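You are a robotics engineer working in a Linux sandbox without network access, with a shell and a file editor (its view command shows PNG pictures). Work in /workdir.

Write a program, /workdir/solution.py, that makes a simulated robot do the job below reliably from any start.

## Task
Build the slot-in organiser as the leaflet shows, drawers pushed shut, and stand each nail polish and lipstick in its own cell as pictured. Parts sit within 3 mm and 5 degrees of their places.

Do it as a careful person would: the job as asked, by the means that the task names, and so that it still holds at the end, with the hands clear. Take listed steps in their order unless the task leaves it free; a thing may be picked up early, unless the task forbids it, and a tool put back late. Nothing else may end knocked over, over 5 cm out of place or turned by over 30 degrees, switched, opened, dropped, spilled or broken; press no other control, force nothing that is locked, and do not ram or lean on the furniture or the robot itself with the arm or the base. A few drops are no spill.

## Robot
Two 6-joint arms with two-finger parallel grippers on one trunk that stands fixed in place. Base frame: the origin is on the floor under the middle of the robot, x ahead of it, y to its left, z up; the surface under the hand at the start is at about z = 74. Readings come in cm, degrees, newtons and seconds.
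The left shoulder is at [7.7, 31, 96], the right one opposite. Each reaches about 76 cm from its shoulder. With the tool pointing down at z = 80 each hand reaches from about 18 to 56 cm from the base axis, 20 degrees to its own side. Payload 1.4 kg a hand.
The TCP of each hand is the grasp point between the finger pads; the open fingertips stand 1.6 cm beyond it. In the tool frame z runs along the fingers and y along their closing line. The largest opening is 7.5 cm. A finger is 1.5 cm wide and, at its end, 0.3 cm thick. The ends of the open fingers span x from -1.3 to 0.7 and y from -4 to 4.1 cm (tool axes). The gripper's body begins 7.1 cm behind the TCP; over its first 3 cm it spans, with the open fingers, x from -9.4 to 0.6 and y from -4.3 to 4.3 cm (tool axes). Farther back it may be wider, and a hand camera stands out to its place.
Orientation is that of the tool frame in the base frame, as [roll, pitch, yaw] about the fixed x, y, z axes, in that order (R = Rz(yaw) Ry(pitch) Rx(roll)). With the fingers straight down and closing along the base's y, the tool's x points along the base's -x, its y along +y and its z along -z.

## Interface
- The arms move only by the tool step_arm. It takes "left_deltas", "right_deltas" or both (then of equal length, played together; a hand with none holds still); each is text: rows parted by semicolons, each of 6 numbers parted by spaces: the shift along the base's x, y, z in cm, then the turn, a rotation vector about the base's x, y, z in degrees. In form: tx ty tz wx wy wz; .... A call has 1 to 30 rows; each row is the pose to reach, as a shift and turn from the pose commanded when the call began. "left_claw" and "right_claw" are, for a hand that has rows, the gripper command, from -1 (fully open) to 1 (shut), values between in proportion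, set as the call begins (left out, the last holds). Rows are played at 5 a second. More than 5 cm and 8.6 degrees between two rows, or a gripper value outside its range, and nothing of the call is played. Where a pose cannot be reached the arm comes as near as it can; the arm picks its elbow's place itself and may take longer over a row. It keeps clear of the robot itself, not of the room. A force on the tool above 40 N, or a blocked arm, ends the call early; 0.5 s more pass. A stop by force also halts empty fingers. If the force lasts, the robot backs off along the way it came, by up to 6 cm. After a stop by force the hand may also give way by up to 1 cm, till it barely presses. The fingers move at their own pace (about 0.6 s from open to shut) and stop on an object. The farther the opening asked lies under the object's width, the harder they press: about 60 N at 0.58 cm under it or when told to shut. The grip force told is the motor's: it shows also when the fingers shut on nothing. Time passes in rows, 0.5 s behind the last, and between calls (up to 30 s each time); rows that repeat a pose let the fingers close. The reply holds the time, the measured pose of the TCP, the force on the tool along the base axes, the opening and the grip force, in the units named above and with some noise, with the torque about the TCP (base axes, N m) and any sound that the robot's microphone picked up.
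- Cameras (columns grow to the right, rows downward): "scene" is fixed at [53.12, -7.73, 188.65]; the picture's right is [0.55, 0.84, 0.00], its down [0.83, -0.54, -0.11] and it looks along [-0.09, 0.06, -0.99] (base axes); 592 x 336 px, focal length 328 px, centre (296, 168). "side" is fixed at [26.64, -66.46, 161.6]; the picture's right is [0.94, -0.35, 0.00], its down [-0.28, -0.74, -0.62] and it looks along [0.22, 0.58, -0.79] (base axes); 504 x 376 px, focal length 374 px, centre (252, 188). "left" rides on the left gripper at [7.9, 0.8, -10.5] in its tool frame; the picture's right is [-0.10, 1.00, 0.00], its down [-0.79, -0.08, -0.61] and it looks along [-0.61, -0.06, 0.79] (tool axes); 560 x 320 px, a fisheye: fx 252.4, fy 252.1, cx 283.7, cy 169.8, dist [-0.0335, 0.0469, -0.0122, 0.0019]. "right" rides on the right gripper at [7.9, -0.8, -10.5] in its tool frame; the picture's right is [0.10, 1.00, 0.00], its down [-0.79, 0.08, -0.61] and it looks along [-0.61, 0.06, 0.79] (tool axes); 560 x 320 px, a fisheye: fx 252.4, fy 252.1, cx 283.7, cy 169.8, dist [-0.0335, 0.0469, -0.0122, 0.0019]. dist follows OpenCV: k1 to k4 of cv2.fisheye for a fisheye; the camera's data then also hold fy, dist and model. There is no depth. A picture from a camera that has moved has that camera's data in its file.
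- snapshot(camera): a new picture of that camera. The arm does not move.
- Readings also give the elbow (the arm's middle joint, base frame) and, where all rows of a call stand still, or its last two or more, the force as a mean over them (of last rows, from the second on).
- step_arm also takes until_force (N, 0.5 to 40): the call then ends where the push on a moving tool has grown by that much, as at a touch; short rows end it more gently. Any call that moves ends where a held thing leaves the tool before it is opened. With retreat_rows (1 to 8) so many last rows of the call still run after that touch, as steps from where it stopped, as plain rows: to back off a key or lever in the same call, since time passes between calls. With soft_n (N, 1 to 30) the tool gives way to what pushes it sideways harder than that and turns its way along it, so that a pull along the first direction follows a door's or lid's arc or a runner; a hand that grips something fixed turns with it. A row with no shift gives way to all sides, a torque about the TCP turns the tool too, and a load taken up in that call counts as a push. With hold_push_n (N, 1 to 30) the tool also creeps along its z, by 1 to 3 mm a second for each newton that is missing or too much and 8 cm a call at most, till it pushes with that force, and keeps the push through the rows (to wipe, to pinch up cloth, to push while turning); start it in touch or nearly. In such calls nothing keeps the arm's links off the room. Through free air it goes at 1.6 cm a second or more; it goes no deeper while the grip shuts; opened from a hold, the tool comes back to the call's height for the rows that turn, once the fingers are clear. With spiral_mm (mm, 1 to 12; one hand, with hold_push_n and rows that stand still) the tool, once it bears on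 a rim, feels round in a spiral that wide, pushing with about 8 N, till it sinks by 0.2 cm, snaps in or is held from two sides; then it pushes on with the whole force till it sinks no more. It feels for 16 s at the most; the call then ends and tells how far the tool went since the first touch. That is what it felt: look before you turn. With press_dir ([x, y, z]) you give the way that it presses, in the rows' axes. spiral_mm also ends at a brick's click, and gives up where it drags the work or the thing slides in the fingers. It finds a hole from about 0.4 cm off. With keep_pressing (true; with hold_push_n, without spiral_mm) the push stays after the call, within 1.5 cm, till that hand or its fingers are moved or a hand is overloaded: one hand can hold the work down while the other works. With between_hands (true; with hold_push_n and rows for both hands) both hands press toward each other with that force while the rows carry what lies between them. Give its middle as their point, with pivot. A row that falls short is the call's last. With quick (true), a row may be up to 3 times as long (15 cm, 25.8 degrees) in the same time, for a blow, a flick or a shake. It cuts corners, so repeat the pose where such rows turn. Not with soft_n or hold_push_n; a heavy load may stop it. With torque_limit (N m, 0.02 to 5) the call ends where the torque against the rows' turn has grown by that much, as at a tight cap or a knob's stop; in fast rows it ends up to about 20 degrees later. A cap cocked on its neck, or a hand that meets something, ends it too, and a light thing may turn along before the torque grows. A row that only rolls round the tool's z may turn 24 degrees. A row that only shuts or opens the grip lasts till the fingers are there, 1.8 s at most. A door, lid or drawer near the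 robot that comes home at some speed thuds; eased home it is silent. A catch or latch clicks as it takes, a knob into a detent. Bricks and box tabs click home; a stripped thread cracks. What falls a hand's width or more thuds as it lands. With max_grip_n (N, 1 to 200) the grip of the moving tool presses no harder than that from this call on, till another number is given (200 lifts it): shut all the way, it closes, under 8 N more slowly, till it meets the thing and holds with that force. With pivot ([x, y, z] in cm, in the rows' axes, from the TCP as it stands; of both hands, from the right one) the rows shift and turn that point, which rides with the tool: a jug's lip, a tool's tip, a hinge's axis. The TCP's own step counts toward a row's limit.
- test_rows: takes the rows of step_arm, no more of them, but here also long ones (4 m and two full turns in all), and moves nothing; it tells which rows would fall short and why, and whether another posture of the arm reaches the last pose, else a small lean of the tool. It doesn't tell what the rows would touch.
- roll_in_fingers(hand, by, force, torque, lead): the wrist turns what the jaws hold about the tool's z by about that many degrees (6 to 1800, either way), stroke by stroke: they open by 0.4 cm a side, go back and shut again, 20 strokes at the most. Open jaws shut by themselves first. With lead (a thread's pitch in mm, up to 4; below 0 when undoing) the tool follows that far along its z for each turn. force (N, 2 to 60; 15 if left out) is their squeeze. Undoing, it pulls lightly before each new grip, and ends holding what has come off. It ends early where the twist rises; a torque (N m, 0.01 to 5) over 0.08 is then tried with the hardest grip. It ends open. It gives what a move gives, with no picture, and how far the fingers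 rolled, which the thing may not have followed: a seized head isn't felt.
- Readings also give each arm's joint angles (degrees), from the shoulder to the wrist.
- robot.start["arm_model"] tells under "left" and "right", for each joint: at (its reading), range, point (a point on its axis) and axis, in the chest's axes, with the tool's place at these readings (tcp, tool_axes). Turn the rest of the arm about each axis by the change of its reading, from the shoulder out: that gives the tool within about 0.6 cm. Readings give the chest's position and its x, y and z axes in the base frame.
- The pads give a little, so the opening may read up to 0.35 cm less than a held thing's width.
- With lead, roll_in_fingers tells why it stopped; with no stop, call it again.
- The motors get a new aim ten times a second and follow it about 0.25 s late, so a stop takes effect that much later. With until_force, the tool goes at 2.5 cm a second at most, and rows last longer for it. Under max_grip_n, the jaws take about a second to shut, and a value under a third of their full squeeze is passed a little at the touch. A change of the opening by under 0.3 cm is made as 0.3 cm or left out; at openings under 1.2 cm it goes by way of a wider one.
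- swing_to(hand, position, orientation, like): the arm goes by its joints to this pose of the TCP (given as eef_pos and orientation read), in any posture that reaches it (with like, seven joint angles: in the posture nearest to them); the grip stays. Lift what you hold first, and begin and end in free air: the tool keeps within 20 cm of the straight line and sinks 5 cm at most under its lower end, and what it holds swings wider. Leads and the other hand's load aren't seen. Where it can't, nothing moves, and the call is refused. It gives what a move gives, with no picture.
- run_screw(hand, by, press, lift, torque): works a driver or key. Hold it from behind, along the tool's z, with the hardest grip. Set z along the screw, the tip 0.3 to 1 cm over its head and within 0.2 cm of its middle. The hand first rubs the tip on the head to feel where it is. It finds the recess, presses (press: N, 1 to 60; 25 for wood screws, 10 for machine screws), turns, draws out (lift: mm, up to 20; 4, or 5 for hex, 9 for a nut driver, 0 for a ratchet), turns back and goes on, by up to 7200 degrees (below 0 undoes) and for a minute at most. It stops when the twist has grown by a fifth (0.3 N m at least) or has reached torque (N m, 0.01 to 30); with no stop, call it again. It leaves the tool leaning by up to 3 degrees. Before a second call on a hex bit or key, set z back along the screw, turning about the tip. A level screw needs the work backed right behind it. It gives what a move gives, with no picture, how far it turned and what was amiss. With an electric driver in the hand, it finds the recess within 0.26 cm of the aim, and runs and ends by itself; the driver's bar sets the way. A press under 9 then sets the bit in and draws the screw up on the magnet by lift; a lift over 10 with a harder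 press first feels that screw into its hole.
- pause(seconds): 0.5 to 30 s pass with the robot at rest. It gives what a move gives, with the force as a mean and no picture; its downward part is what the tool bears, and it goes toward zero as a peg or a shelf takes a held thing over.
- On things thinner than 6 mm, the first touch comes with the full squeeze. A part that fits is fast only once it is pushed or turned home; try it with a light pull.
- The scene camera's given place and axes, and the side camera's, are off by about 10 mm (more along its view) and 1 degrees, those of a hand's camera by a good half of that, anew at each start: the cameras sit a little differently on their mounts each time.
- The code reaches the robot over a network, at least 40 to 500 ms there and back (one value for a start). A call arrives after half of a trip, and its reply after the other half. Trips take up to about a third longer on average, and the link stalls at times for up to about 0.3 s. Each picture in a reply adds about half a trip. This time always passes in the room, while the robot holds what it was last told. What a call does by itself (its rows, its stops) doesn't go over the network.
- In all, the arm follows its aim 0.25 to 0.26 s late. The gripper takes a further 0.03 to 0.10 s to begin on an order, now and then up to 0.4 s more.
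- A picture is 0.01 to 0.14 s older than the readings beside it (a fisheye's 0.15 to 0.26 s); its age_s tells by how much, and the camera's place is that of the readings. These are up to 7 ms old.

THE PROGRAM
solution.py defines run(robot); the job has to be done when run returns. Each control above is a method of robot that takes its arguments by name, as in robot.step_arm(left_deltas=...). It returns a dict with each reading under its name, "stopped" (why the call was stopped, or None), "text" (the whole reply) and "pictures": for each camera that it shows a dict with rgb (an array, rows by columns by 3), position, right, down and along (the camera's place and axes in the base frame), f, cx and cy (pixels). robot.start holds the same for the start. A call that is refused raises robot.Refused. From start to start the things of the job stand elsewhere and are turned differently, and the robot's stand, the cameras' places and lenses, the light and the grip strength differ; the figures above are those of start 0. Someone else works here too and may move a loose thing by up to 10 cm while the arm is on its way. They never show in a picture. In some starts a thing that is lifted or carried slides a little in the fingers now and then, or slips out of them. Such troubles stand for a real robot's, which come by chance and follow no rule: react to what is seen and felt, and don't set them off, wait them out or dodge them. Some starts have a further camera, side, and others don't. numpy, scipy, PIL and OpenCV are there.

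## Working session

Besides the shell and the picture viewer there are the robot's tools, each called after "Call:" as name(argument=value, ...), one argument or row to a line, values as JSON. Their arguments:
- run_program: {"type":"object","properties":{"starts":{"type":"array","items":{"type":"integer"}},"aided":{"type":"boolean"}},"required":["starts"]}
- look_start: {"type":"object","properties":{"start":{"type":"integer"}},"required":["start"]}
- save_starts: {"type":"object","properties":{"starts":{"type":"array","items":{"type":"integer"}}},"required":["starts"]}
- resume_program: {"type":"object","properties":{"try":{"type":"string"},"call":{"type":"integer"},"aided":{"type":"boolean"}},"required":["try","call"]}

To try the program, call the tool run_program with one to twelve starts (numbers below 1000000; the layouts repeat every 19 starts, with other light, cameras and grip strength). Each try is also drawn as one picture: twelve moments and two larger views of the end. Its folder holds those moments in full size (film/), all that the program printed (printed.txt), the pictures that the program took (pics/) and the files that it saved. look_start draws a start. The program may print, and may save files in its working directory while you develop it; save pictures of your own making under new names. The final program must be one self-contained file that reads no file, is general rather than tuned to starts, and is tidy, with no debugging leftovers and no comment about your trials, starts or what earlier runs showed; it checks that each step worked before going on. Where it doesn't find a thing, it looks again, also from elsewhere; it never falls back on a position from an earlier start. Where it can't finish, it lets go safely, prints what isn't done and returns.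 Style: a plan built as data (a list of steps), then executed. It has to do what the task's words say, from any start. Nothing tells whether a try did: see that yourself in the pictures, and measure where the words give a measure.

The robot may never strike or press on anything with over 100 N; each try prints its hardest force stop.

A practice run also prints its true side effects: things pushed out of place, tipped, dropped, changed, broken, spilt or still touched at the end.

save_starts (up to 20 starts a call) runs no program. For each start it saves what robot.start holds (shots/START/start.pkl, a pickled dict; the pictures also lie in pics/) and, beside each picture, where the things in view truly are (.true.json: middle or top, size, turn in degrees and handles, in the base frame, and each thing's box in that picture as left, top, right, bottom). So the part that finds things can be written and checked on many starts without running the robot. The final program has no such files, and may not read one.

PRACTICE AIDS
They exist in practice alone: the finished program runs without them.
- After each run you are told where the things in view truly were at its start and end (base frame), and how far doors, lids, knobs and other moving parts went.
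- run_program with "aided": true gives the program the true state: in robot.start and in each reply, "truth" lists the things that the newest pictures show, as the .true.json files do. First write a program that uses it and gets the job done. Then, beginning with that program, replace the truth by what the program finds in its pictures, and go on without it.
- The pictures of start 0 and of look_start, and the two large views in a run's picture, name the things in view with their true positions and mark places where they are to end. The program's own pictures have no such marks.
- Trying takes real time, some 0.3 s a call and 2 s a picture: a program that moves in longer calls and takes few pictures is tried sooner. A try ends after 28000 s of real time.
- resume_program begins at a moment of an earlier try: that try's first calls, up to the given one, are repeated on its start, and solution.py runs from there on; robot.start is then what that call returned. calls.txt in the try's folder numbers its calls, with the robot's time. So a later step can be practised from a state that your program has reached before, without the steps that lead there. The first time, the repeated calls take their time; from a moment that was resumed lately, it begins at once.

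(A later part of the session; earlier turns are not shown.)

```bash
cd /workdir && cat src/70_grasp.py src/72_motion.py
```

```text
# ----------------------------------------------------------------------------------------------
# Ways to hold each kind of part
# ----------------------------------------------------------------------------------------------


def grasp(at, yaw=0.0, lean=0.0, slant=0.0):
    """The tool's pose with the fingertips at a pose. At yaw 0 the fingers close along y; they lean in the plane
    of their pads and slant out of it."""
    return at @ turn(z=yaw) @ turn(x=slant) @ turn(y=lean) @ DOWN @ shift(z=-TIP)


def spot(point, facing=(0, 0, 0), cost=0.0):
    """A place for the fingertips, with its cost: the hand comes down along its z and closes along its y."""
    return pose(point, rot(facing)), cost


class Grasps:
    """The grasps of one kind of part at some spots; turns are those that leave the part alike. Fingers that slant turn
    the part as they shut, which may press its far edge down by no more than the dip. Grounded fingertips stand on
    their spot with their lowest corner."""

    def __init__(self, shape, spots, width, opening, slant=0, turns=(0,), ease=1.0, dip=np.inf, grounded=False, apart=5):
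        self.width, self.opening = width, opening
        bulk, fingers = (hand_balls(opening)[(hand_balls(opening)[:, 3] > 1) == big] for big in (True, False))
        rows = [(at @ shift(z=0.65 * grounded * abs(math.sin(lean * RAD))), flip, lean, cost + (lean / 18) ** 2)
                for at, cost in spots for flip in (0, 180)[:1 + (len(turns) < 3)] for lean in range(-40, 41, apart)]
        rows = [row for row in rows if gaps_to_boxes(moved(grasp(*row[:3]), bulk), np.eye(4), shape.boxes).min() > 0.6]
        slants = np.linspace(-slant, slant, 9 if slant else 1)
        self.spots, self.costs = np.array([row[0] for row in rows]), np.array([row[3] for row in rows])
        self.held = np.array([grasp(*row[:3]) for row in rows])
        self.taken = np.array([[grasp(*row[:3], angle) for angle in slants] for row in rows])
        gaps = [[gaps_to_boxes(moved(T, fingers), np.eye(4), shape.boxes).min() for T in row] for row in self.taken]
        dips = np.array([[-apply(T @ inv(held), corners(shape.hull))[:, 2].min() for T in row]
                         for held, row in zip(self.held, self.taken)])
        self.slant_costs = np.where(dips > dip, np.inf, (slants / 7) ** 2 / ease + 6 * ramp(np.array(gaps), 0.1, -0.4))
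        self.turns = np.array([turn(z=angle) for angle in turns])


def along_top(xs, z):
    return [spot((x, 0, z), cost=0.15 * abs(x)) for x in xs]


def flat_rescues(shape, xs, turns=(0,)):
    """A flat part is pinched across its height from either face, or by its faces from below or at an end."""
    length, thick, height = np.ptp(shape.hull, axis=0)
    edges = [spot((x, side * deep, height / 2), (90 * side, 0, 0), cost + 0.2 * (length / 2 - abs(x)))
             for x in xs for side in (-1, 1) for deep, cost in ((thick / 2, 1), (thick / 2 + 0.7, 0))]
    faces = [spot((x, 0, 1.1), (0, 180, 0)) for x in xs]
    faces += [spot((side * (length / 2 - 0.9), 0, height / 2), (0, 90 * side, 0)) for side in (-1, 1)]
    return [Grasps(shape, edges, height, min(OPEN, height + 1.6), 0, turns, grounded=True, apart=8),
            Grasps(shape, faces, thick, thick + 1.6, 12, turns, apart=10)]


def round_rescue(shape, heights, width, beyond):
    """A bottle is pinched from the side, with the fingertips a little beyond its axis."""
    spots = [spot((-side * beyond, 0, z), (0, 90 * side, 0)) for z in heights for side in (-1, 1)]
    return Grasps(shape, spots, width, width + 1.1, 0, range(0, 360, 10), grounded=True, apart=10)


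# The base is held by the lip outside a groove, with one finger in that groove.
LIPS = [spot((x, 5.04, GROOVE_FLOOR), cost=0.1 * abs(x)) for x in (-6, 0, 6)]
LIPS += [spot((x, y, GROOVE_FLOOR), (0, 0, 90), 0.6) for x in (-10.24, 10.24) for y in (-2.5, 1)]
BOTH_WAYS, ALL_ROUND = (0, 180), range(0, 360, 15)
GRASPS = {
    BACK: Grasps(BACK, along_top((-6, -3, 0, 3, 6), 4.0), 0.6, 3.0, 12, BOTH_WAYS),
    SIDE: Grasps(SIDE, along_top((-2.5, 0, 1.2), 4.0), 0.6, 3.0, 12),
    LONG: Grasps(LONG, along_top((-6.5, -2.2, 2.2, 6.5), 1.8), 0.4, 2.5, 12, BOTH_WAYS),
    SHORT: Grasps(SHORT, along_top((-2.1, 2.1), 1.9), 0.4, 2.5, 12, BOTH_WAYS),
    DECK: Grasps(DECK, [spot((x, -4.3, 1.7), cost=0.4 * abs(x)) for x in (-2.2, 0, 2.2)], 0.8, 3.2, 36, ease=6, dip=1.7),
    DRAWER: Grasps(DRAWER, [spot((0, -3.17, 3.15))], 0.3, 2.8, 24, ease=3, dip=1.7),
    BASE: Grasps(BASE, LIPS, 1.6, 2.4, 8, grounded=True),
    RACK: Grasps(RACK, [spot((0, RAILS["middle divider"][2], TRAY_FLOOR))], 1.4, 3.0, 16),
    **{SHAPES[name]: Grasps(SHAPES[name], along_top([0], 5.8), 1.48, 3.6, 0, ALL_ROUND) for name in POLISHES},
    **{SHAPES[name]: Grasps(SHAPES[name], along_top([0], 5.2), 2.2, 4.0, 0, ALL_ROUND) for name in LIPSTICKS}}

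# Further grasps for parts that have fallen; they do not serve at the part's place.
RESCUES = {
    BACK: flat_rescues(BACK, (-7.5, -4, 0, 4, 7.5), BOTH_WAYS), SIDE: flat_rescues(SIDE, (-3.8, 2.2)),
    LONG: flat_rescues(LONG, (-7.5, -2.2, 2.2, 7.5), BOTH_WAYS), SHORT: flat_rescues(SHORT, (-3.2, 3.2), BOTH_WAYS),
    DECK: [], DRAWER: [],
    **{SHAPES[name]: [round_rescue(SHAPES[name], [1.8], 3.06, 0.6), round_rescue(SHAPES[name], [6.4], 1.48, 0.6)]
       for name in POLISHES},
    **{SHAPES[name]: [round_rescue(SHAPES[name], [1.4, 5.6], 2.2, 0.6)] for name in LIPSTICKS}}

# How far a planned pose keeps from the limits of reach: if there is a choice, as a rule, and at a pinch.
AMPLE, SPARE, BARELY = 2.2, 0.7, 0.1

# A way to carry a part: the arm, the grasp, and the part's turn and the slant as it is taken and its turn as it is set.
Hold = collections.namedtuple("Hold", "cost arm ways index take slant give")


def strain(arm, poses, lift=0.0, margin=SPARE):
    """How much it costs an arm to be at true poses, and above them by a lift; infinite where it cannot."""
    slack = arm.slack(arm.reading(poses))
    if lift:
        slack = np.minimum(slack, arm.slack(arm.reading(shift(z=lift) @ poses)))
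    lowest = (poses[..., 2, :3] @ BULK[:, :3].T - BULK[:, 3]).min(-1) + poses[..., 2, 3]
    return np.where((slack > margin) & (lowest > TABLE), 2.0 / np.maximum(slack - margin + SPARE, SPARE) ** 2, np.inf)


def taking(arm, ways, T, margin=SPARE):
    """The costs of taking a part that stands at one pose or many, by turn, grasp and slant."""
    poses = T[..., None, None, None, :, :] @ (ways.turns[:, None, None] @ ways.taken)
    return 2 * strain(arm, poses, 2, min(margin, 2.0)) + ways.slant_costs


def giving(arm, ways, frames, courses, margin=SPARE):
    """The costs of bringing a part along the easiest of some courses (lists of offsets from one frame or many), by
    turn and grasp."""
    frames, held = frames[..., None, None, :, :], ways.turns[:, None] @ ways.held
    costs = [np.max([strain(arm, frames @ (at @ held), 0, margin) for at in course], 0) for course in courses]
    return 4 * np.min(costs, 0)


def shyness(thing, grips):
    """A cost for grips that are like those with which a thing was missed."""
    return sum(5 * ramp(np.einsum("...ij,ij->...", grips[..., :3, :3], grip[:3, :3]), 2.85, 3) for grip in thing.missed)


def crowding(world, costs, poses, opening, but):
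    """Adds to finite costs for a hand that comes close to other things; infinite where it touches them."""
    costs, finite = costs.copy(), np.isfinite(costs)
    if finite.any():
        balls = hand_balls(opening)
        fingers, bulk = (world.room(poses[finite], balls[(balls[:, 3] > 1.5) == big], but) for big in (False, True))
        gap = np.minimum(fingers, bulk)
        costs[finite] += np.where(gap > 0.1, 0.8 / np.maximum(gap, 0.1) + 5 * ramp(bulk, 1.8, 0), np.inf)
    return costs


def cheapest(arm, ways, take, give):
    """The hold with the least sum of the costs of taking and giving."""
    total = take.min((0, 2)) + give.min(0) + ways.costs
    index = np.argmin(total)
    turned, slant = np.unravel_index(np.argmin(take[:, index]), take[:, index].shape)
    return Hold(total[index], arm, ways, index, ways.turns[turned], slant, ways.turns[np.argmin(give[:, index])])


def few_cheapest(arm, ways, take, give, count):
    """So many holds that are unlike each other."""
    for _ in range(count):
        hold = cheapest(arm, ways, take, give)
        take[:, max(0, hold.index - 2):hold.index + 3] = np.inf
        yield hold


def ranked(holds):
    return sorted((hold for hold in holds if np.isfinite(hold.cost)), key=lambda hold: hold.cost)


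def choose(world, thing, frame, courses, but=(), margin=SPARE):
    """The best way to carry a thing from where it stands along a course in a frame, or None."""
    ways, holds, but = GRASPS[thing.shape], [], [thing, *but]
    grips = ways.turns[:, None, None] @ ways.taken
    for arm in world.arms:
        take = taking(arm, ways, thing.T, margin) + shyness(thing, grips)
        give = giving(arm, ways, frame, courses, margin)
        rough = take.min((0, 2)) + give.min(0) + ways.costs
        idle = np.argsort(rough)[min(40, np.isfinite(rough).sum()):]
        take[:, idle], give[:, idle] = np.inf, np.inf
        for back in (0, 4):
            take = crowding(world, take, thing.T @ grips @ shift(z=-back), ways.opening, but)
        for at in (courses[0][0], courses[0][-1]):
            give = crowding(world, give, frame @ at @ ways.turns[:, None] @ ways.held, ways.width + 1.2, but)
        holds.append(cheapest(arm, ways, take, give))
    return next(iter(ranked(holds)), None)


def rescues(world, thing, T, but=()):
    """Ways to take up a thing that lies at a pose, the best first. The fingertips may end on what it lies on."""
    holds = []
    for arm, ways in itertools.product(world.arms, [GRASPS[thing.shape]] + RESCUES[thing.shape]):
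        grips = ways.turns[:, None, None] @ ways.taken
        take = taking(arm, ways, T, 2 * BARELY) + shyness(thing, grips) + 4 * (1 + (T @ grips)[..., 2, 2])
        for back in (0.35, 3, 6):
            take = crowding(world, take, T @ grips @ shift(z=-back), ways.opening, [thing, *but])
        holds += few_cheapest(arm, ways, take, np.zeros((1, len(ways.costs))), 5)
    return ranked(holds)


# ----------------------------------------------------------------------------------------------
# Ways through the room, and places to look from
# ----------------------------------------------------------------------------------------------

LIFTS = sorted(itertools.product((0, 4, 8, 13, 19), repeat=2), key=sum)
ARMS_APART, CLEARANCE = 7.5, 3.0
ASTRAY = np.array([(2.3 * math.cos(angle), 2.3 * math.sin(angle), 0, 0) for angle in np.arange(8) * math.pi / 4])
AIMS = np.array([turn(z=bearing) @ turn(y=tilt) @ turn(z=roll) @ DOWN for bearing in range(0, 360, 20)
                 for tilt in (10, 25, 40, 55, 70, 82) for roll in range(0, 360, 30)])


class NoWay(Failed):
    """A move that was not begun, for want of a clear way."""


def by_joints(arm, waypoints):
    """True poses, a few degrees of the joints apart, through some waypoints."""
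    joints = [np.clip(arm.solve(arm.reading(T))[0], *LIMITS.T) for T in waypoints]
    poses = []
    for a, b in zip(joints, joints[1:]):
        count = math.ceil(np.abs((b - a) / (3, 3, 3, 5, 5, 8)).max() - 1e-3)
        poses += [arm.true(arm.links(q)[0]) for q in np.linspace(a, b, count + 1)[1:]]
    return poses or [waypoints[-1]]


def between_arms(world, arm, poses):
    """The gap to the other arm at each pose."""
    other = world.other(arm)
    balls = other.laden(other.T)
    return np.array([gaps_to_balls(arm.laden(T), balls).min() for T in poses])


def detours(arm, start, goal):
    """Waypoints to try between two poses: lifts first, then the tucked posture, then ways round at random."""
    def beside(T, way):
        return arm.within_reach(pose(way) @ T) if np.any(way) else T

    for up, down in LIFTS:
        yield [beside(start, up * UP), beside(goal, down * UP)]
    tucked = np.r_[arm.solve(arm.aim)[0][0] / 2 + arm.solve(goal)[0][0] / 2, REST[1:]]
    for lift in (0, 5, 12):
        yield [beside(start, lift * UP), arm.true(arm.links(tucked)[0]), beside(goal, lift * UP)]
    for first, second in np.random.default_rng(0).normal(5 * UP, 7, (50, 2, 3)):
        yield [beside(start, first), beside(goal, second * (0.5, 0.5, 1))]


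def route(world, arm, goal, alone):
    """The lowest way to a pose that keeps well clear of everything, or else the clearest; None if all touch."""
    def gaps(poses):
        gap = world.gaps(np.vstack([arm.laden(T) for T in poses])).reshape(len(poses), -1).min(1)
        return gap if alone else np.minimum(gap, between_arms(world, arm, poses) - ARMS_APART + CLEARANCE)

    start, best = arm.true(arm.aim), (-np.inf, None)
    ends = gaps([start, goal])
    for count, way in enumerate(detours(arm, start, goal)):
        if best[0] > 0 or best[1] and count > len(LIFTS) + 2:
            break
        poses = by_joints(arm, [start, *way, goal])
        gone = cdist([T[:3, 3] for T in poses], [start[:3, 3], goal[:3, 3]])
        gap, wanted = gaps(poses), np.minimum(CLEARANCE, (ends + 0.3 * gone).min(1)) - 0.25
        if (gap > np.minimum(0.4, wanted)).all() and (gap - wanted).min() > best[0]:
            best = ((gap - wanted).min(), poses)
    return best[1]


def travel(world, arm, goal):
    """Takes a hand to a pose by a clear way; an empty other hand makes room."""
    other = world.other(arm)
    poses = route(world, arm, goal, alone=not other.holds and not resting(other))
    if not poses:
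        raise NoWay(f"no clear way for the {arm.name} hand")
    make_room(world, arm, poses)
    arm.trim *= 0.5
    world.glide(arm, poses, 3.0, 7.0, learning=0)


def approach(world, arm, T):
    """Takes a hand towards a pose. After a long way without a look it stops as far above it as it takes to be off
    sideways without touching anything."""
    def safe(stage):
        return world.gaps_to_things((arm.laden(stage) + ASTRAY[:, None]).reshape(-1, 4)).min() > 0.3

    stages = [arm.within_reach(shift(z=lift) @ T) for lift in (0, 2, 4, 6, 8, 10)]
    far = apart(arm.true(arm.seen_at), T)
    stages = filter(safe, stages) if far[0] > 10 or far[1] > 25 else iter(stages)
    travel(world, arm, next(stages, arm.within_reach(T)))


def resting(arm):
    return np.abs(arm.joints - REST).max() < 5


def rest(world, arm):
    if not resting(arm):
        poses = route(world, arm, arm.true(arm.links(REST)[0]), alone=False)
        if not poses:
            raise NoWay(f"no clear way back for the {arm.name} hand")
        world.move(arm, poses, 3.0, 7.0, rest=2)


def make_room(world, arm, poses):
    """Sends the other hand to its rest if it is close to where this one is going to work."""
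    if not world.other(arm).holds and between_arms(world, arm, poses).min() < ARMS_APART + 1:
        rest(world, world.other(arm))


def vantages(world, arm, points, far=24.0, height=50.0, across=None, spare=()):
    """Poses, with their costs, from which a hand's camera sees points from about this far and this many degrees
    above, if it can along a level direction, and that leave room for the other hand at some spare poses."""
    target, other, hand = points.mean(0), world.other(arm), hand_balls(OPEN)
    poses = np.vstack([pose(target) @ AIMS @ shift(0.45 * d - 7.9, 0, 10.5 - 0.89 * d)
                       for d in far + np.array([-3, 2, 8, 15])])
    sight, joints = target - (poses @ arm.mount)[:, :3, 3], arm.solve(poses)[0]
    distance = np.linalg.norm(sight, axis=1)
    costs = strain(arm, poses) + np.abs(distance - far) / 6 + np.abs(joints[:, 5] - arm.joints[5]) / 200
    costs += ((np.arcsin(-sight[:, 2] / distance) / RAD - height) / 20) ** 2 + np.maximum(joints[:, 0] - 45, 0) / 10
    if across is not None:
        costs += 2.5 * (1 - np.abs(unit(sight[:, :2]) @ unit(across[:2])))
    screens = [(thing.shape, thing.T) for thing in world.near(target, 10)]
    order, busy, found = np.argsort(costs)[:np.isfinite(costs).sum()], np.zeros((0, 4)), []
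    if other.holds or len(spare):
        screens.append((Gripper(other.opening), other.T))
        busy = np.vstack([other.laden(T) for T in [other.T, *spare]])
        for ball in hand[hand[:, 3] > 2]:
            spots = np.c_[poses[order, :3, :3] @ ball[:3] + poses[order, :3, 3], np.full(len(order), ball[3])]
            order = order[gaps_to_balls(spots, busy) > ARMS_APART + 0.5]
    for k in order[:400][world.room(poses[order[:400]], hand) > 3]:
        if len(found) < 60 and not (len(busy) and gaps_to_balls(arm.balls(poses[k], OPEN), busy).min() < ARMS_APART + 0.5):
            eye = (poses[k] @ arm.mount)[:3, 3]
            hidden = np.any([shape.hides(apply(inv(T), eye), apply(inv(T), points)) for shape, T in screens], 0)
            found.append((costs[k] + 5 * np.mean(hidden), arm, poses[k]))
    return found


def look_from(world, arms, points, **wishes):
    """Takes the hand that does it best to a place from which it sees points."""
    places, tried = [place for arm in arms for place in vantages(world, arm, points, **wishes)], []
    for _, arm, T in sorted(places, key=lambda place: place[0]):
        if len(tried) < 6 and all(apart(T, U)[0] > 6 for U in tried):
            tried.append(T)
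            try:
                travel(world, arm, T)
            except (NoWay, Blocked):
                continue
            if not arm.holds:
                world.grip(arm, OPEN)
            return arm
    raise NoWay("there is no place to look from")
```

```bash
cd /workdir && cat src/80_strokes.py src/82_handling.py
```

```text
# ----------------------------------------------------------------------------------------------
# How each part is worked into its place. Poses, pushes (N) and spots are in the axes of that place.
# ----------------------------------------------------------------------------------------------

# The part goes to a pose and pushes there at one of its spots, while it is shaken by so much along and about its
# axes; afterwards that spot has to lie under a height. The first stroke of each list is in free air and is lined up
# by sight.
Stroke = collections.namedtuple("Stroke", "at push spot rows shake under",
                                defaults=((0, 0, 0), (0, 0, 0), 5, (0, 0, 0, 0, 0, 0), np.inf))


def back_panel_strokes(end, face):
    """A lower corner finds the groove, slides to its end, and the rest of the edge follows it down."""
    corner = np.array([10.1 * end, 0.3 * face, 0])
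    tilted, pitched = about(corner, (-6 * face, 4 * end, 0)), about(corner, (0, 4 * end, 0))
    return [Stroke(shift(-0.45 * end, -0.3 * face, 1.5) @ tilted),
            Stroke(shift(-0.45 * end, -0.3 * face, 0.7) @ tilted, (0, 0, -1.2), corner),
            Stroke(shift(-0.45 * end, 0.15 * face, 0.4) @ tilted, (0, 0.8 * face, -1.2), corner, 8),
            Stroke(shift(-0.2 * end, 0, 0.1) @ pitched, (0.8 * end, 0, -1.2), corner, 6, under=0.55),
            Stroke(shift(0.1 * end, 0, 0) @ about(corner, (0, 2.6 * end, 0)), (1.0 * end, 0, -1.5), corner, 6),
            Stroke(shift(0.1 * end, 0, 0), (1.0 * end, 0, -3), (0, 0, 0), 12, (0, 0, 0, 2, 0, 1)),
            Stroke(np.eye(4), (0, 0, -5), (0, 0, 0), 10, (0.1, 0, 0, 1, 0, 0.5))]


def side_panel_strokes(end, face):
    """The panel's body finds the back panel's slot, sinks to its floor, and slides forward till its own slot drops
    over the back panel."""
    joint = np.array([GROOVE_Y - SIDE_Y, 0, 0])
    edge = np.array([2.6, 0.3 * face, 0])
    rolled, pitched = about(edge, (-6 * face, 0, 0)), about(joint, (0, 8, 0))
    return [Stroke(shift(1.0, -0.3 * face, 6.7) @ rolled),
            Stroke(shift(1.0, -0.3 * face, 6.0) @ rolled, (0, 0, -1.0), edge),
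            Stroke(shift(1.0, 0.15 * face, 5.8) @ rolled, (0, 1.2 * face, -1.0), edge, 8),
            Stroke(shift(1.0, 0, 5.3), (0, 0, -1.0), edge, 10, (0, 0.15, 0, 1.5, 0, 1), under=5.7),
            Stroke(shift(0.9, 0, 2.9) @ pitched, (0, 0, -0.8), joint, 8, under=3.4),
            Stroke(shift(-0.35, 0, 2.8) @ pitched, (-0.8, 0, -0.8), joint, 14),
            Stroke(shift(0, 0, 2.3), (0, 0, -1.0), joint, 14, (0.1, 0.15, 0, 1.5, 0, 0), under=2.7),
            Stroke(shift(0, 0, 0.7), (0, 0, -1.2), (0, 0, 0), 10, (0, 0, 0, 1, 1, 0), under=1.3),
            Stroke(np.eye(4), (0, 0, -1.2), (0, 0, 0), 24, (0.15, 0, 0, 1, 1, 2.5)),
            Stroke(np.eye(4), (0, 0, -5), (0, 0, 0), 8, (0, 0, 0, 0.7, 0.7, 0.5))]


def deck_strokes(end, face):
    """The front tips of the side panels find their grooves one after the other, and the grooves' ends; then the
    deck comes down on the back panel."""
    tip, front = np.array([GROOVE_X * end, -4.4, 0]), np.array([0, -4.4, 0])
    tilted, pitched = about(tip, (4, 4 * end, 0)), about(front, (4, 0, 0))
    return [Stroke(shift(0.3 * end, -0.5, 1.3) @ tilted),
            Stroke(shift(0.3 * end, -0.5, 0.45) @ tilted, (0, 0, -1.2), tip),
            Stroke(shift(-0.25 * end, -0.5, 0.3) @ tilted, (-1.2 * end, 0, -1.2), tip, 10),
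            Stroke(shift(0, -0.5, 0.15) @ pitched, (0, 0, -1.5), front, 20, (0.2, 0, 0, 0, 0, 0)),
            Stroke(shift(0, 0.1, 0.1) @ pitched, (0, 1.2, -1.2), front, 10),
            Stroke(np.eye(4), (0, 0.5, -2), (0, 2, 0), 24, (0, 0.2, 0, 0, 0, 0.7)),
            Stroke(np.eye(4), (0, 0, -5), (0, 1, 0), 10, (0.1, 0.1, 0, 1, 0.7, 0.4))]


def long_divider_strokes(end, face):
    """One end dips into the well and finds its notch from inside; then the other end is shaken into its own."""
    tip = np.array([8.85 * end, 0, 0])
    pitched = about(tip, (0, 6 * end, 0))
    return [Stroke(shift(-0.8 * end, 0, 3.0) @ pitched),
            Stroke(shift(-0.8 * end, 0, 1.4) @ pitched),
            Stroke(shift(0.05 * end, 0, 1.4) @ pitched, (1.2 * end, 0, 0), tip + UP, 20, (0, 0.3, 0, 0, 0, 0)),
            Stroke(shift(0.05 * end, 0, 1.4), (1.5 * end, 0, -1), tip, 24, (0, 0, 0, 0, 0, 2)),
            Stroke(np.eye(4), (0, 0, -1.5), (0, 0, 0), 10, (0, 0, 0, 2, 1, 0.5)),
            Stroke(np.eye(4), (0, 0, -5), (0, 0, 0), 6)]


def short_divider_strokes(end, face):
    """The divider's body finds the long divider's slot; one end dips and finds its notch, and the other follows."""
    edge, tip = np.array([0.9 * end, 0.2 * face, 0]), np.array([4.15 * end, 0, 0])
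    rolled, pitched = about(edge, (-7 * face, 0, 0)), about(edge, (0, 8 * end, 0))
    return [Stroke(shift(-0.9 * end, -0.2 * face, 3.7) @ rolled),
            Stroke(shift(-0.9 * end, -0.2 * face, 2.9) @ rolled, (0, 0, -1.2), edge),
            Stroke(shift(-0.9 * end, 0.15 * face, 2.7) @ rolled, (0, 1.2 * face, -1.2), edge, 8),
            Stroke(shift(-0.9 * end, 0, 2.1) @ pitched, (0, 0, -1.2), edge, 10, (0, 0.15, 0, 1.5, 0, 1), under=2.7),
            Stroke(shift(0, 0, 2.1) @ pitched, (1.2 * end, 0, 0), tip + UP, 20, (0, 0, 0, 0, 0, 3)),
            Stroke(shift(0, 0, 1.3), (1.0 * end, 0, -1.2), (0, 0, 0), 14, (0, 0, 0, 1.5, 0, 1.5)),
            Stroke(shift(0, 0, 0.5), (0, 0, -1.2), (0, 0, 0), 16, (0.2, 0, 0, 1.5, 1.5, 0)),
            Stroke(np.eye(4), (0, 0, -5), (0, 0, 0), 8, (0, 0, 0, 1, 1, 1))]


def drawer_strokes(end, face):
    """The drawer's rear edge is set on the base's lip under the deck; one corner leads into the bay and finds its
    side; then the drawer slides in as far as the fingers allow."""
    heel, corner = np.array([0, 4.9, 0]), np.array([4.1 * end, 4.9, 0])
    raised, askew = about(heel, (9, 0, 0)), about(corner, (0, 0, 5 * end))
    return [Stroke(shift(0, -11, 0.6)),
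            Stroke(shift(-0.35 * end, -8.55, 0.6) @ raised, (0, 0.2, 0), heel, 10),
            Stroke(shift(-0.35 * end, -8.5, 0.05) @ raised, (0, 0.3, -0.6), heel),
            Stroke(shift(-0.35 * end, -8.3, -0.05) @ askew, (0, 0.2, -0.6), heel, 6),
            Stroke(shift(-0.35 * end, -7.65, -0.05) @ askew, (0, 0.3, -0.5), heel),
            Stroke(shift(0.15 * end, -7.65, -0.05) @ askew, (0.8 * end, 0.2, -0.5), corner, 6),
            Stroke(shift(0.1 * end, -7.3, -0.05), (0.6 * end, 0.5, -0.5), heel, 14, (0.2, 0, 0, 0, 0, 0)),
            Stroke(shift(0, -6.0, 0), (0, 0.5, -0.3), heel, 10, (0.15, 0, 0, 0, 0, 1)),
            Stroke(shift(0, -3.2, 0), (0, 0.5, 0), heel, 12, (0, 0, 0, 0, 0, 1))]


def bottle_strokes(end, face):
    return [Stroke(shift(z=3.8)), Stroke(shift(z=0.7), rows=7), Stroke(np.eye(4), (0, 0, -1.3), rows=7)]


STROKES = {BACK: back_panel_strokes, SIDE: side_panel_strokes, DECK: deck_strokes, LONG: long_divider_strokes,
           SHORT: short_divider_strokes, DRAWER: drawer_strokes,
           **{SHAPES[name]: bottle_strokes for name in POLISHES + LIPSTICKS}}


def variants(shape):
    """The lists of strokes for a part, with either end and either face leading."""
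    ends = (1, -1) if isinstance(shape, Solid) else (1,)
    faces = (1,) if shape in (DECK, LONG, DRAWER) else ends
    return [STROKES[shape](end, face) for end in ends for face in faces]


def courses(shape):
    return [[stroke.at for stroke in strokes] for strokes in variants(shape)]


def stations(shape):
    """A rough course: where a part is, untilted, at the first and at the last of its strokes."""
    strokes = STROKES[shape](0, 0)
    return [[pose(strokes[0].at[:3, 3]), strokes[-1].at]]


def place_on_base(name):
    parent, at = PLACES[name]
    return at if parent == "base" else place_on_base(parent) @ at


# ----------------------------------------------------------------------------------------------
# Taking, dragging and setting down
# ----------------------------------------------------------------------------------------------

LIFTED = [[shift(z=2), np.eye(4)]]


class Lost(Failed):
    """A thing is not where it was taken to be."""

    def __init__(self, thing):
        super().__init__(f"the {thing.name} is not where it was")
        self.thing = thing


def company(world, *things):
    """These things, what carries them, and their neighbours."""
    group = list(things) + world.near(things[-1].centre, 7)
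    for thing in group:
        if isinstance(thing.on, Thing):
            group.append(thing.on)
    return list(dict.fromkeys(group))


def behold(world, arms, *things):
    """Looks at things and their neighbours; the things have to show."""
    sight = world.look(arms, company(world, *things)).adopt()
    for thing in reversed(things):
        if not sight.sure(thing, pieces=8):
            raise Lost(thing)
    return sight


def hover(world, arm, thing, at):
    """Brings a hand to a pose given in a thing's axes, by sight."""
    for _ in range(3):
        if arm.slack(arm.reading(thing.T @ at)) < 0:
            raise NoWay(f"the {thing.name} is just out of reach")
        world.glide(arm, [thing.T @ at])
        behold(world, [arm], thing)
        if apart(arm.T, thing.T @ at)[0] < 0.6:
            break


def reach_for(world, arm, thing, ways, grip, up=UP, press=0.0, shut=0.0):
    """Brings the open fingers round a thing from one of its sides, to a grip, both given in its axes; presses them down
    with so many newtons and shuts them. Gives the hand's pose before they shut."""
    top = (corners(thing.shape.hull) @ up).max()
    if thing.shape is RACK:
        top = TRAY_FLOOR + (3 if world["middle divider"].on is thing else RAIL)
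    closing = unit(grip[:3, 1] - up * (grip[:3, 1] @ up))
    back = unit(closing * (grip[:3, 2] @ closing) - grip[:3, 2])
    depth = (top - apply(grip, TIP * UP) @ up + 0.5) / (back @ up) + 0.3
    make_room(world, arm, [thing.T @ grip])
    approach(world, arm, shift(z=1.5) @ thing.T @ pose((depth + 2.5) * back) @ grip)
    thing.unsettle(STANDING)
    behold(world, [arm], thing)
    world.grip(arm, ways.opening)
    for aside in (0, 0.2, -0.2):
        hover(world, arm, thing, pose(depth * back + aside * closing) @ grip)
        poses = [thing.T @ pose(far * back + aside * closing) @ grip for far in (depth - 0.6, 0)]
        above = thing.T[:3, :3] @ up
        world.move(arm, poses, 0.6, push=-press * above, spot=TIP * UP)
        before = arm.T
        if (arm.read - arm.aim)[:3, 3] @ above < 0.45:
            world.grip(arm, shut)
            if -min(0.45, ways.width * 0.6) < arm.opening - ways.width < 0.35 + 0.8 * abs(grip[:3, 1] @ up):
                return before
            world.grip(arm, ways.opening)
        world.move(arm, [pose(thing.T[:3, :3] @ back * depth) @ arm.T])
        thing.unsettle(STANDING)
        thing.spread = np.maximum(thing.spread, LEANING * (thing.on is world["rack"]))
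    thing.missed.append(grip)
    raise Failed(f"the fingers did not shut on the {thing.name}")


def seize(world, thing, hold):
    """Shuts a hand on a thing, which it then holds."""
    arm, ways = hold.arm, hold.ways
    grip, at = hold.take @ ways.taken[hold.index, hold.slant], ways.spots[hold.index]
    press = 1.5 * (thing.upset and ways is not GRASPS[thing.shape])
    before = reach_for(world, arm, thing, ways, grip, (hold.take @ at)[:3, 2], press)
    miss = offset(thing.T @ grip, before) * (1, 0, 1, 0, 1, 0)
    thing.put(arm, inv(ways.held[hold.index] @ step(miss)), IN_HAND, at, ways)
    arm.holds = thing


def pick(world, thing, hold):
    """Takes a thing and draws it clear of what it stood on or in."""
    seated = thing.rides_on(world["base"])
    seize(world, thing, hold)
    if seated:
        withdraw(world, hold.arm)
    else:
        world.move(hold.arm, [pose(0.9 * ((thing.T @ thing.pivot)[:3, 2] + UP)) @ hold.arm.T], 0.5)


def slipped(arm):
    """Whether what a hand is taken to hold has left its fingers."""
    return arm.holds is not None and arm.opening < arm.holds.ways.width * 0.4


def seat_of(world, thing):
    parent, at = PLACES[thing.name]
    return world[parent].T @ at


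def way_out(thing):
    return np.array([0, -1.0, 0]) if thing.shape is DRAWER else UP


def withdraw(world, arm):
    """Draws a held part straight out of its place, to where its strokes begin."""
    thing, seat = arm.holds, seat_of(world, arm.holds)
    back = np.abs(way_out(thing)) * (variants(thing.shape)[0][0].at - inv(seat) @ thing.T)[:3, 3]
    world.move(arm, [pose(seat[:3, :3] @ back) @ arm.T], 0.5)


def let_go(world, arm, on, at, spread):
    """Opens the fingers round what they hold, which now rests at a pose on something, and draws them back."""
    thing, ways, arm.holds = arm.holds, arm.holds.ways, None
    thing.put(on, at, spread)
    world.grip(arm, ways.width + 1.2)
    world.move(arm, [drawn_back(arm.T)], 0.8)


def drawn_back(T):
    return shift(z=0.7) @ T @ shift(z=-3.3)


def parking_spots(world, thing):
    """Free places for a part on the table or on the tray, the best first, with their costs. The spot at which it is held
    faces up."""
    stance = resting_on(thing, pose(R=thing.pivot[:3, :3].T))
    outline = apply(stance, corners(thing.shape.hull))[:, :2]
    margin = 0.9 if tilt_of(stance) < 1 else 3.0
    low, high = outline.min(0) - margin, outline.max(0) + margin
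    radius = min(2.5, (high - low).min() / 2)
    marks = [np.linspace(a + radius, b - radius, math.ceil((b - a - 2 * radius) / 4 - 1e-6) + 1) for a, b in zip(low, high)]
    feet = np.array([(x, y, 1, radius) for x, y in itertools.product(*marks)])
    yaws = [0] if isinstance(thing.shape, Round) and tilt_of(stance) < 1 else range(0, 360, 30)
    spots = np.array([flat(x, y, z, yaw) for x in range(26, 66, 2) for y in range(-70, 70, 2)
                      for z in [world.floor((x, y, TABLE))] for yaw in yaws])
    balls, tray = np.vstack([moved(T, feet) for T in spots]), world["tray"]
    gaps = [gaps_to_boxes(balls, other.T, other.shape.hull[None]) for other in world.known() + world.fixtures
            if other not in (thing, tray) and not other.held]
    kept = world.kept_free[world.kept_free[:, 2] - world.kept_free[:, 3] < TABLE + 9.5]
    gaps += [cKDTree(kept[kept[:, 3].round() == size, :2]).query(balls[:, :2])[0] - radius - max(1, size - 1)
             for size in np.unique(kept[:, 3].round())] + [world.on_table(balls) - 3.5]
    inside = (tray.shape.hull[1, :2] - np.abs(apply(inv(tray.T), balls[:, :3])[:, :2])).min(1)
    gaps += [4 * (np.where(balls[:, 2] > TABLE + 1.25, inside, -inside) - radius)]
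    gap = np.min(gaps, 0).reshape(len(spots), -1).min(1)
    spots, gap = spots[gap > 1], gap[gap > 1]
    costs = 6 / gap + 0.04 * np.linalg.norm(spots[:, :3, 3] - thing.centre, axis=1)
    best = np.argsort(costs)[:1500]
    return spots[best] @ stance, costs[best]


def onward(world, thing, spots):
    """The costs of carrying a part on from each of some places to where it belongs."""
    ways, goal = GRASPS[thing.shape], world.site @ place_on_base(thing.name)
    costs = [giving(arm, ways, spots, LIFTED).min(1) + giving(arm, ways, goal, stations(thing.shape)).min(0) + ways.costs
             for arm in world.arms]
    return np.minimum(np.min(costs, (0, 2)), 12 + 0.2 * np.linalg.norm(spots[:, :3, 3] - goal[:3, 3], axis=1))


def park(world, thing):
    """Sets a part down at a free place from which it can be taken to where it belongs."""
    if thing.upset:
        take_up(world, thing)
    ways, (spots, costs) = thing.ways, parking_spots(world, thing)
    costs += onward(world, thing, spots)
    if thing.held:
        poses = spots[:, None] @ ways.turns @ inv(thing.at)
        now = crowding(world, strain(thing.on, poses, 2), shift(z=0.35) @ poses, ways.width + 1.2, [thing])
        spots, costs = spots @ ways.turns[now.argmin(1)], costs + now.min(1)
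    else:
        costs += np.min([giving(arm, ways, spots, LIFTED).min(1) + taking(arm, ways, thing.T).min((0, 2)) + ways.costs
                         for arm in world.arms], (0, 2))
    for T in spots[np.argsort(costs)[:min(8, np.isfinite(costs).sum())]]:
        hold = None if thing.held else choose(world, thing, T, LIFTED)
        if hold:
            pick(world, thing, hold)
        if thing.held:
            return set_down(world, thing.on, T @ hold.give if hold else T)
    raise Failed(f"no free place for the {thing.name}")


def set_down(world, arm, T):
    thing = arm.holds
    approach(world, arm, shift(z=2) @ T @ inv(thing.at))
    world.look([arm], company(world, thing)).adopt()
    world.move(arm, [shift(z=0.4) @ T @ inv(thing.at)], 0.6)
    world.move(arm, [T @ inv(thing.at)], 0.15, push=-1.5 * UP)
    world.relax(arm)
    thing.upset = tilt_of(T) > 1
    let_go(world, arm, None, levelled(thing.T, T, thing.middle), ROUGH / 2)
    behold(world, [arm], thing)


def in_the_way(world, balls, margin=1.0):
    return [thing for thing in world.small() if gaps_to_boxes(balls, thing.T, thing.shape.hull[None]).min() < margin]


def clear(world, balls, but=()):
    """Parks the bottles and drawers that stand among some balls."""
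    kept, world.kept_free = world.kept_free, np.vstack([world.kept_free, balls])
    try:
        for thing in in_the_way(world, balls):
            if thing not in but:
                park(world, thing)
    finally:
        world.kept_free = kept


def glide_path(start, goal, via=None, long_way=False):
    """Poses on the table from one to another: straight, or by a point at which all the turning is done."""
    angle = wrap(yaw_of(goal) - yaw_of(start))
    angle -= long_way * math.copysign(360, angle)
    marks = [np.r_[start[:2, 3], 0], np.r_[goal[:2, 3], angle]]
    if via is not None:
        marks[1:1] = [np.r_[via, 0], np.r_[via, angle]]
    rows = [marks[0]]
    for a, b in zip(marks, marks[1:]):
        rows += list(np.linspace(a, b, math.ceil(np.linalg.norm((b - a) / (2.5, 2.5, 12))) + 1)[1:])
    return np.array([flat(x, y, TABLE, yaw_of(start) + yaw) for x, y, yaw in rows])


def drags(world, thing, path, crowded):
    """The cheapest series of grips that drag a thing along a path: their cost, and for each the arm, the grip and
    the poses."""
    ways, but = GRASPS[thing.shape], [thing, world["middle divider"]] + world.small()
    grips = ways.taken.reshape(-1, 4, 4)
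    fixed = (ways.costs[:, None] + ways.slant_costs).ravel() + shyness(thing, grips)
    poses = path[:, None] @ grips
    costs = np.array([strain(arm, poses, 1.5) + fixed for arm in world.arms])
    if crowded:
        costs[costs > np.sort(costs, axis=2)[:, :, 150:151]] = np.inf
        costs = np.array([crowding(world, each, shift(z=0.9) @ poses, ways.opening, but) for each in costs])
    plans = {len(path) - 1: (0.0, [])}
    for first in reversed(range(len(path) - 1)):
        worst, plans[first] = np.maximum.accumulate(costs[:, first:], axis=1), (np.inf, [])
        for last in range(first + 1, len(path)):
            side, k = np.unravel_index(np.argmin(worst[:, last - first]), worst[:, 0].shape)
            cost = 3 + worst[side, last - first, k] + plans[last][0]
            if cost < plans[first][0]:
                plans[first] = (cost, [(world.arms[side], grips[k], path[first:last + 1])] + plans[last][1])
    return plans[0]


def drag(world, thing, arm, grip, path, pull):
    """Pinches a lip or a rail of a thing and slides it along a path, pulling with so many newtons."""
    riders = [other for other in world.small() if world.floor(other.centre) > TABLE and thing.shape is RACK
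              and (np.abs(apply(inv(thing.T), other.centre)[:2]) < thing.shape.hull[1, :2]).all()]
    swept = [moved(T, thing.balls) for T in path]
    hand = np.vstack([moved(T @ grip @ shift(z=-back), hand_balls(OPEN / 2)) for T in path for back in (0, 3)])
    first = len(hand) // len(path)
    clear(world, np.vstack(swept + [hand]), but=set(riders) - set(in_the_way(world, hand[:first], 0.5)))
    riders = [other for other in riders if other.T[2, 3] > TABLE + 0.25]
    press, shut = (3.5, GRASPS[RACK].width - 0.22) if thing.shape is RACK else (1.0, 0.0)
    reach_for(world, arm, thing, thing.ways, grip, UP, press, shut)
    before, held = thing.T, inv(arm.T) @ thing.T
    way = pull * unit(path[-1][:3, 3] - path[0][:3, 3])
    try:
        world.move(arm, [T @ inv(held) for T in path[1:]], 0.9, 3.5, push=way - press * UP, spot=TIP * UP)
    finally:
        now = arm.T @ held
        thing.put(None, flat(*now[:2, 3], TABLE, yaw_of(now)), ROUGH / 2)
        for other in riders:
            other.put(None, thing.T @ inv(before) @ other.T, ROUGH / 2)
        world.relax(arm)
        world.grip(arm, thing.ways.opening)
        world.move(arm, [arm.within_reach(shift(z=1.5) @ arm.T @ shift(z=-4))])
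    behold(world, [arm], thing)
```

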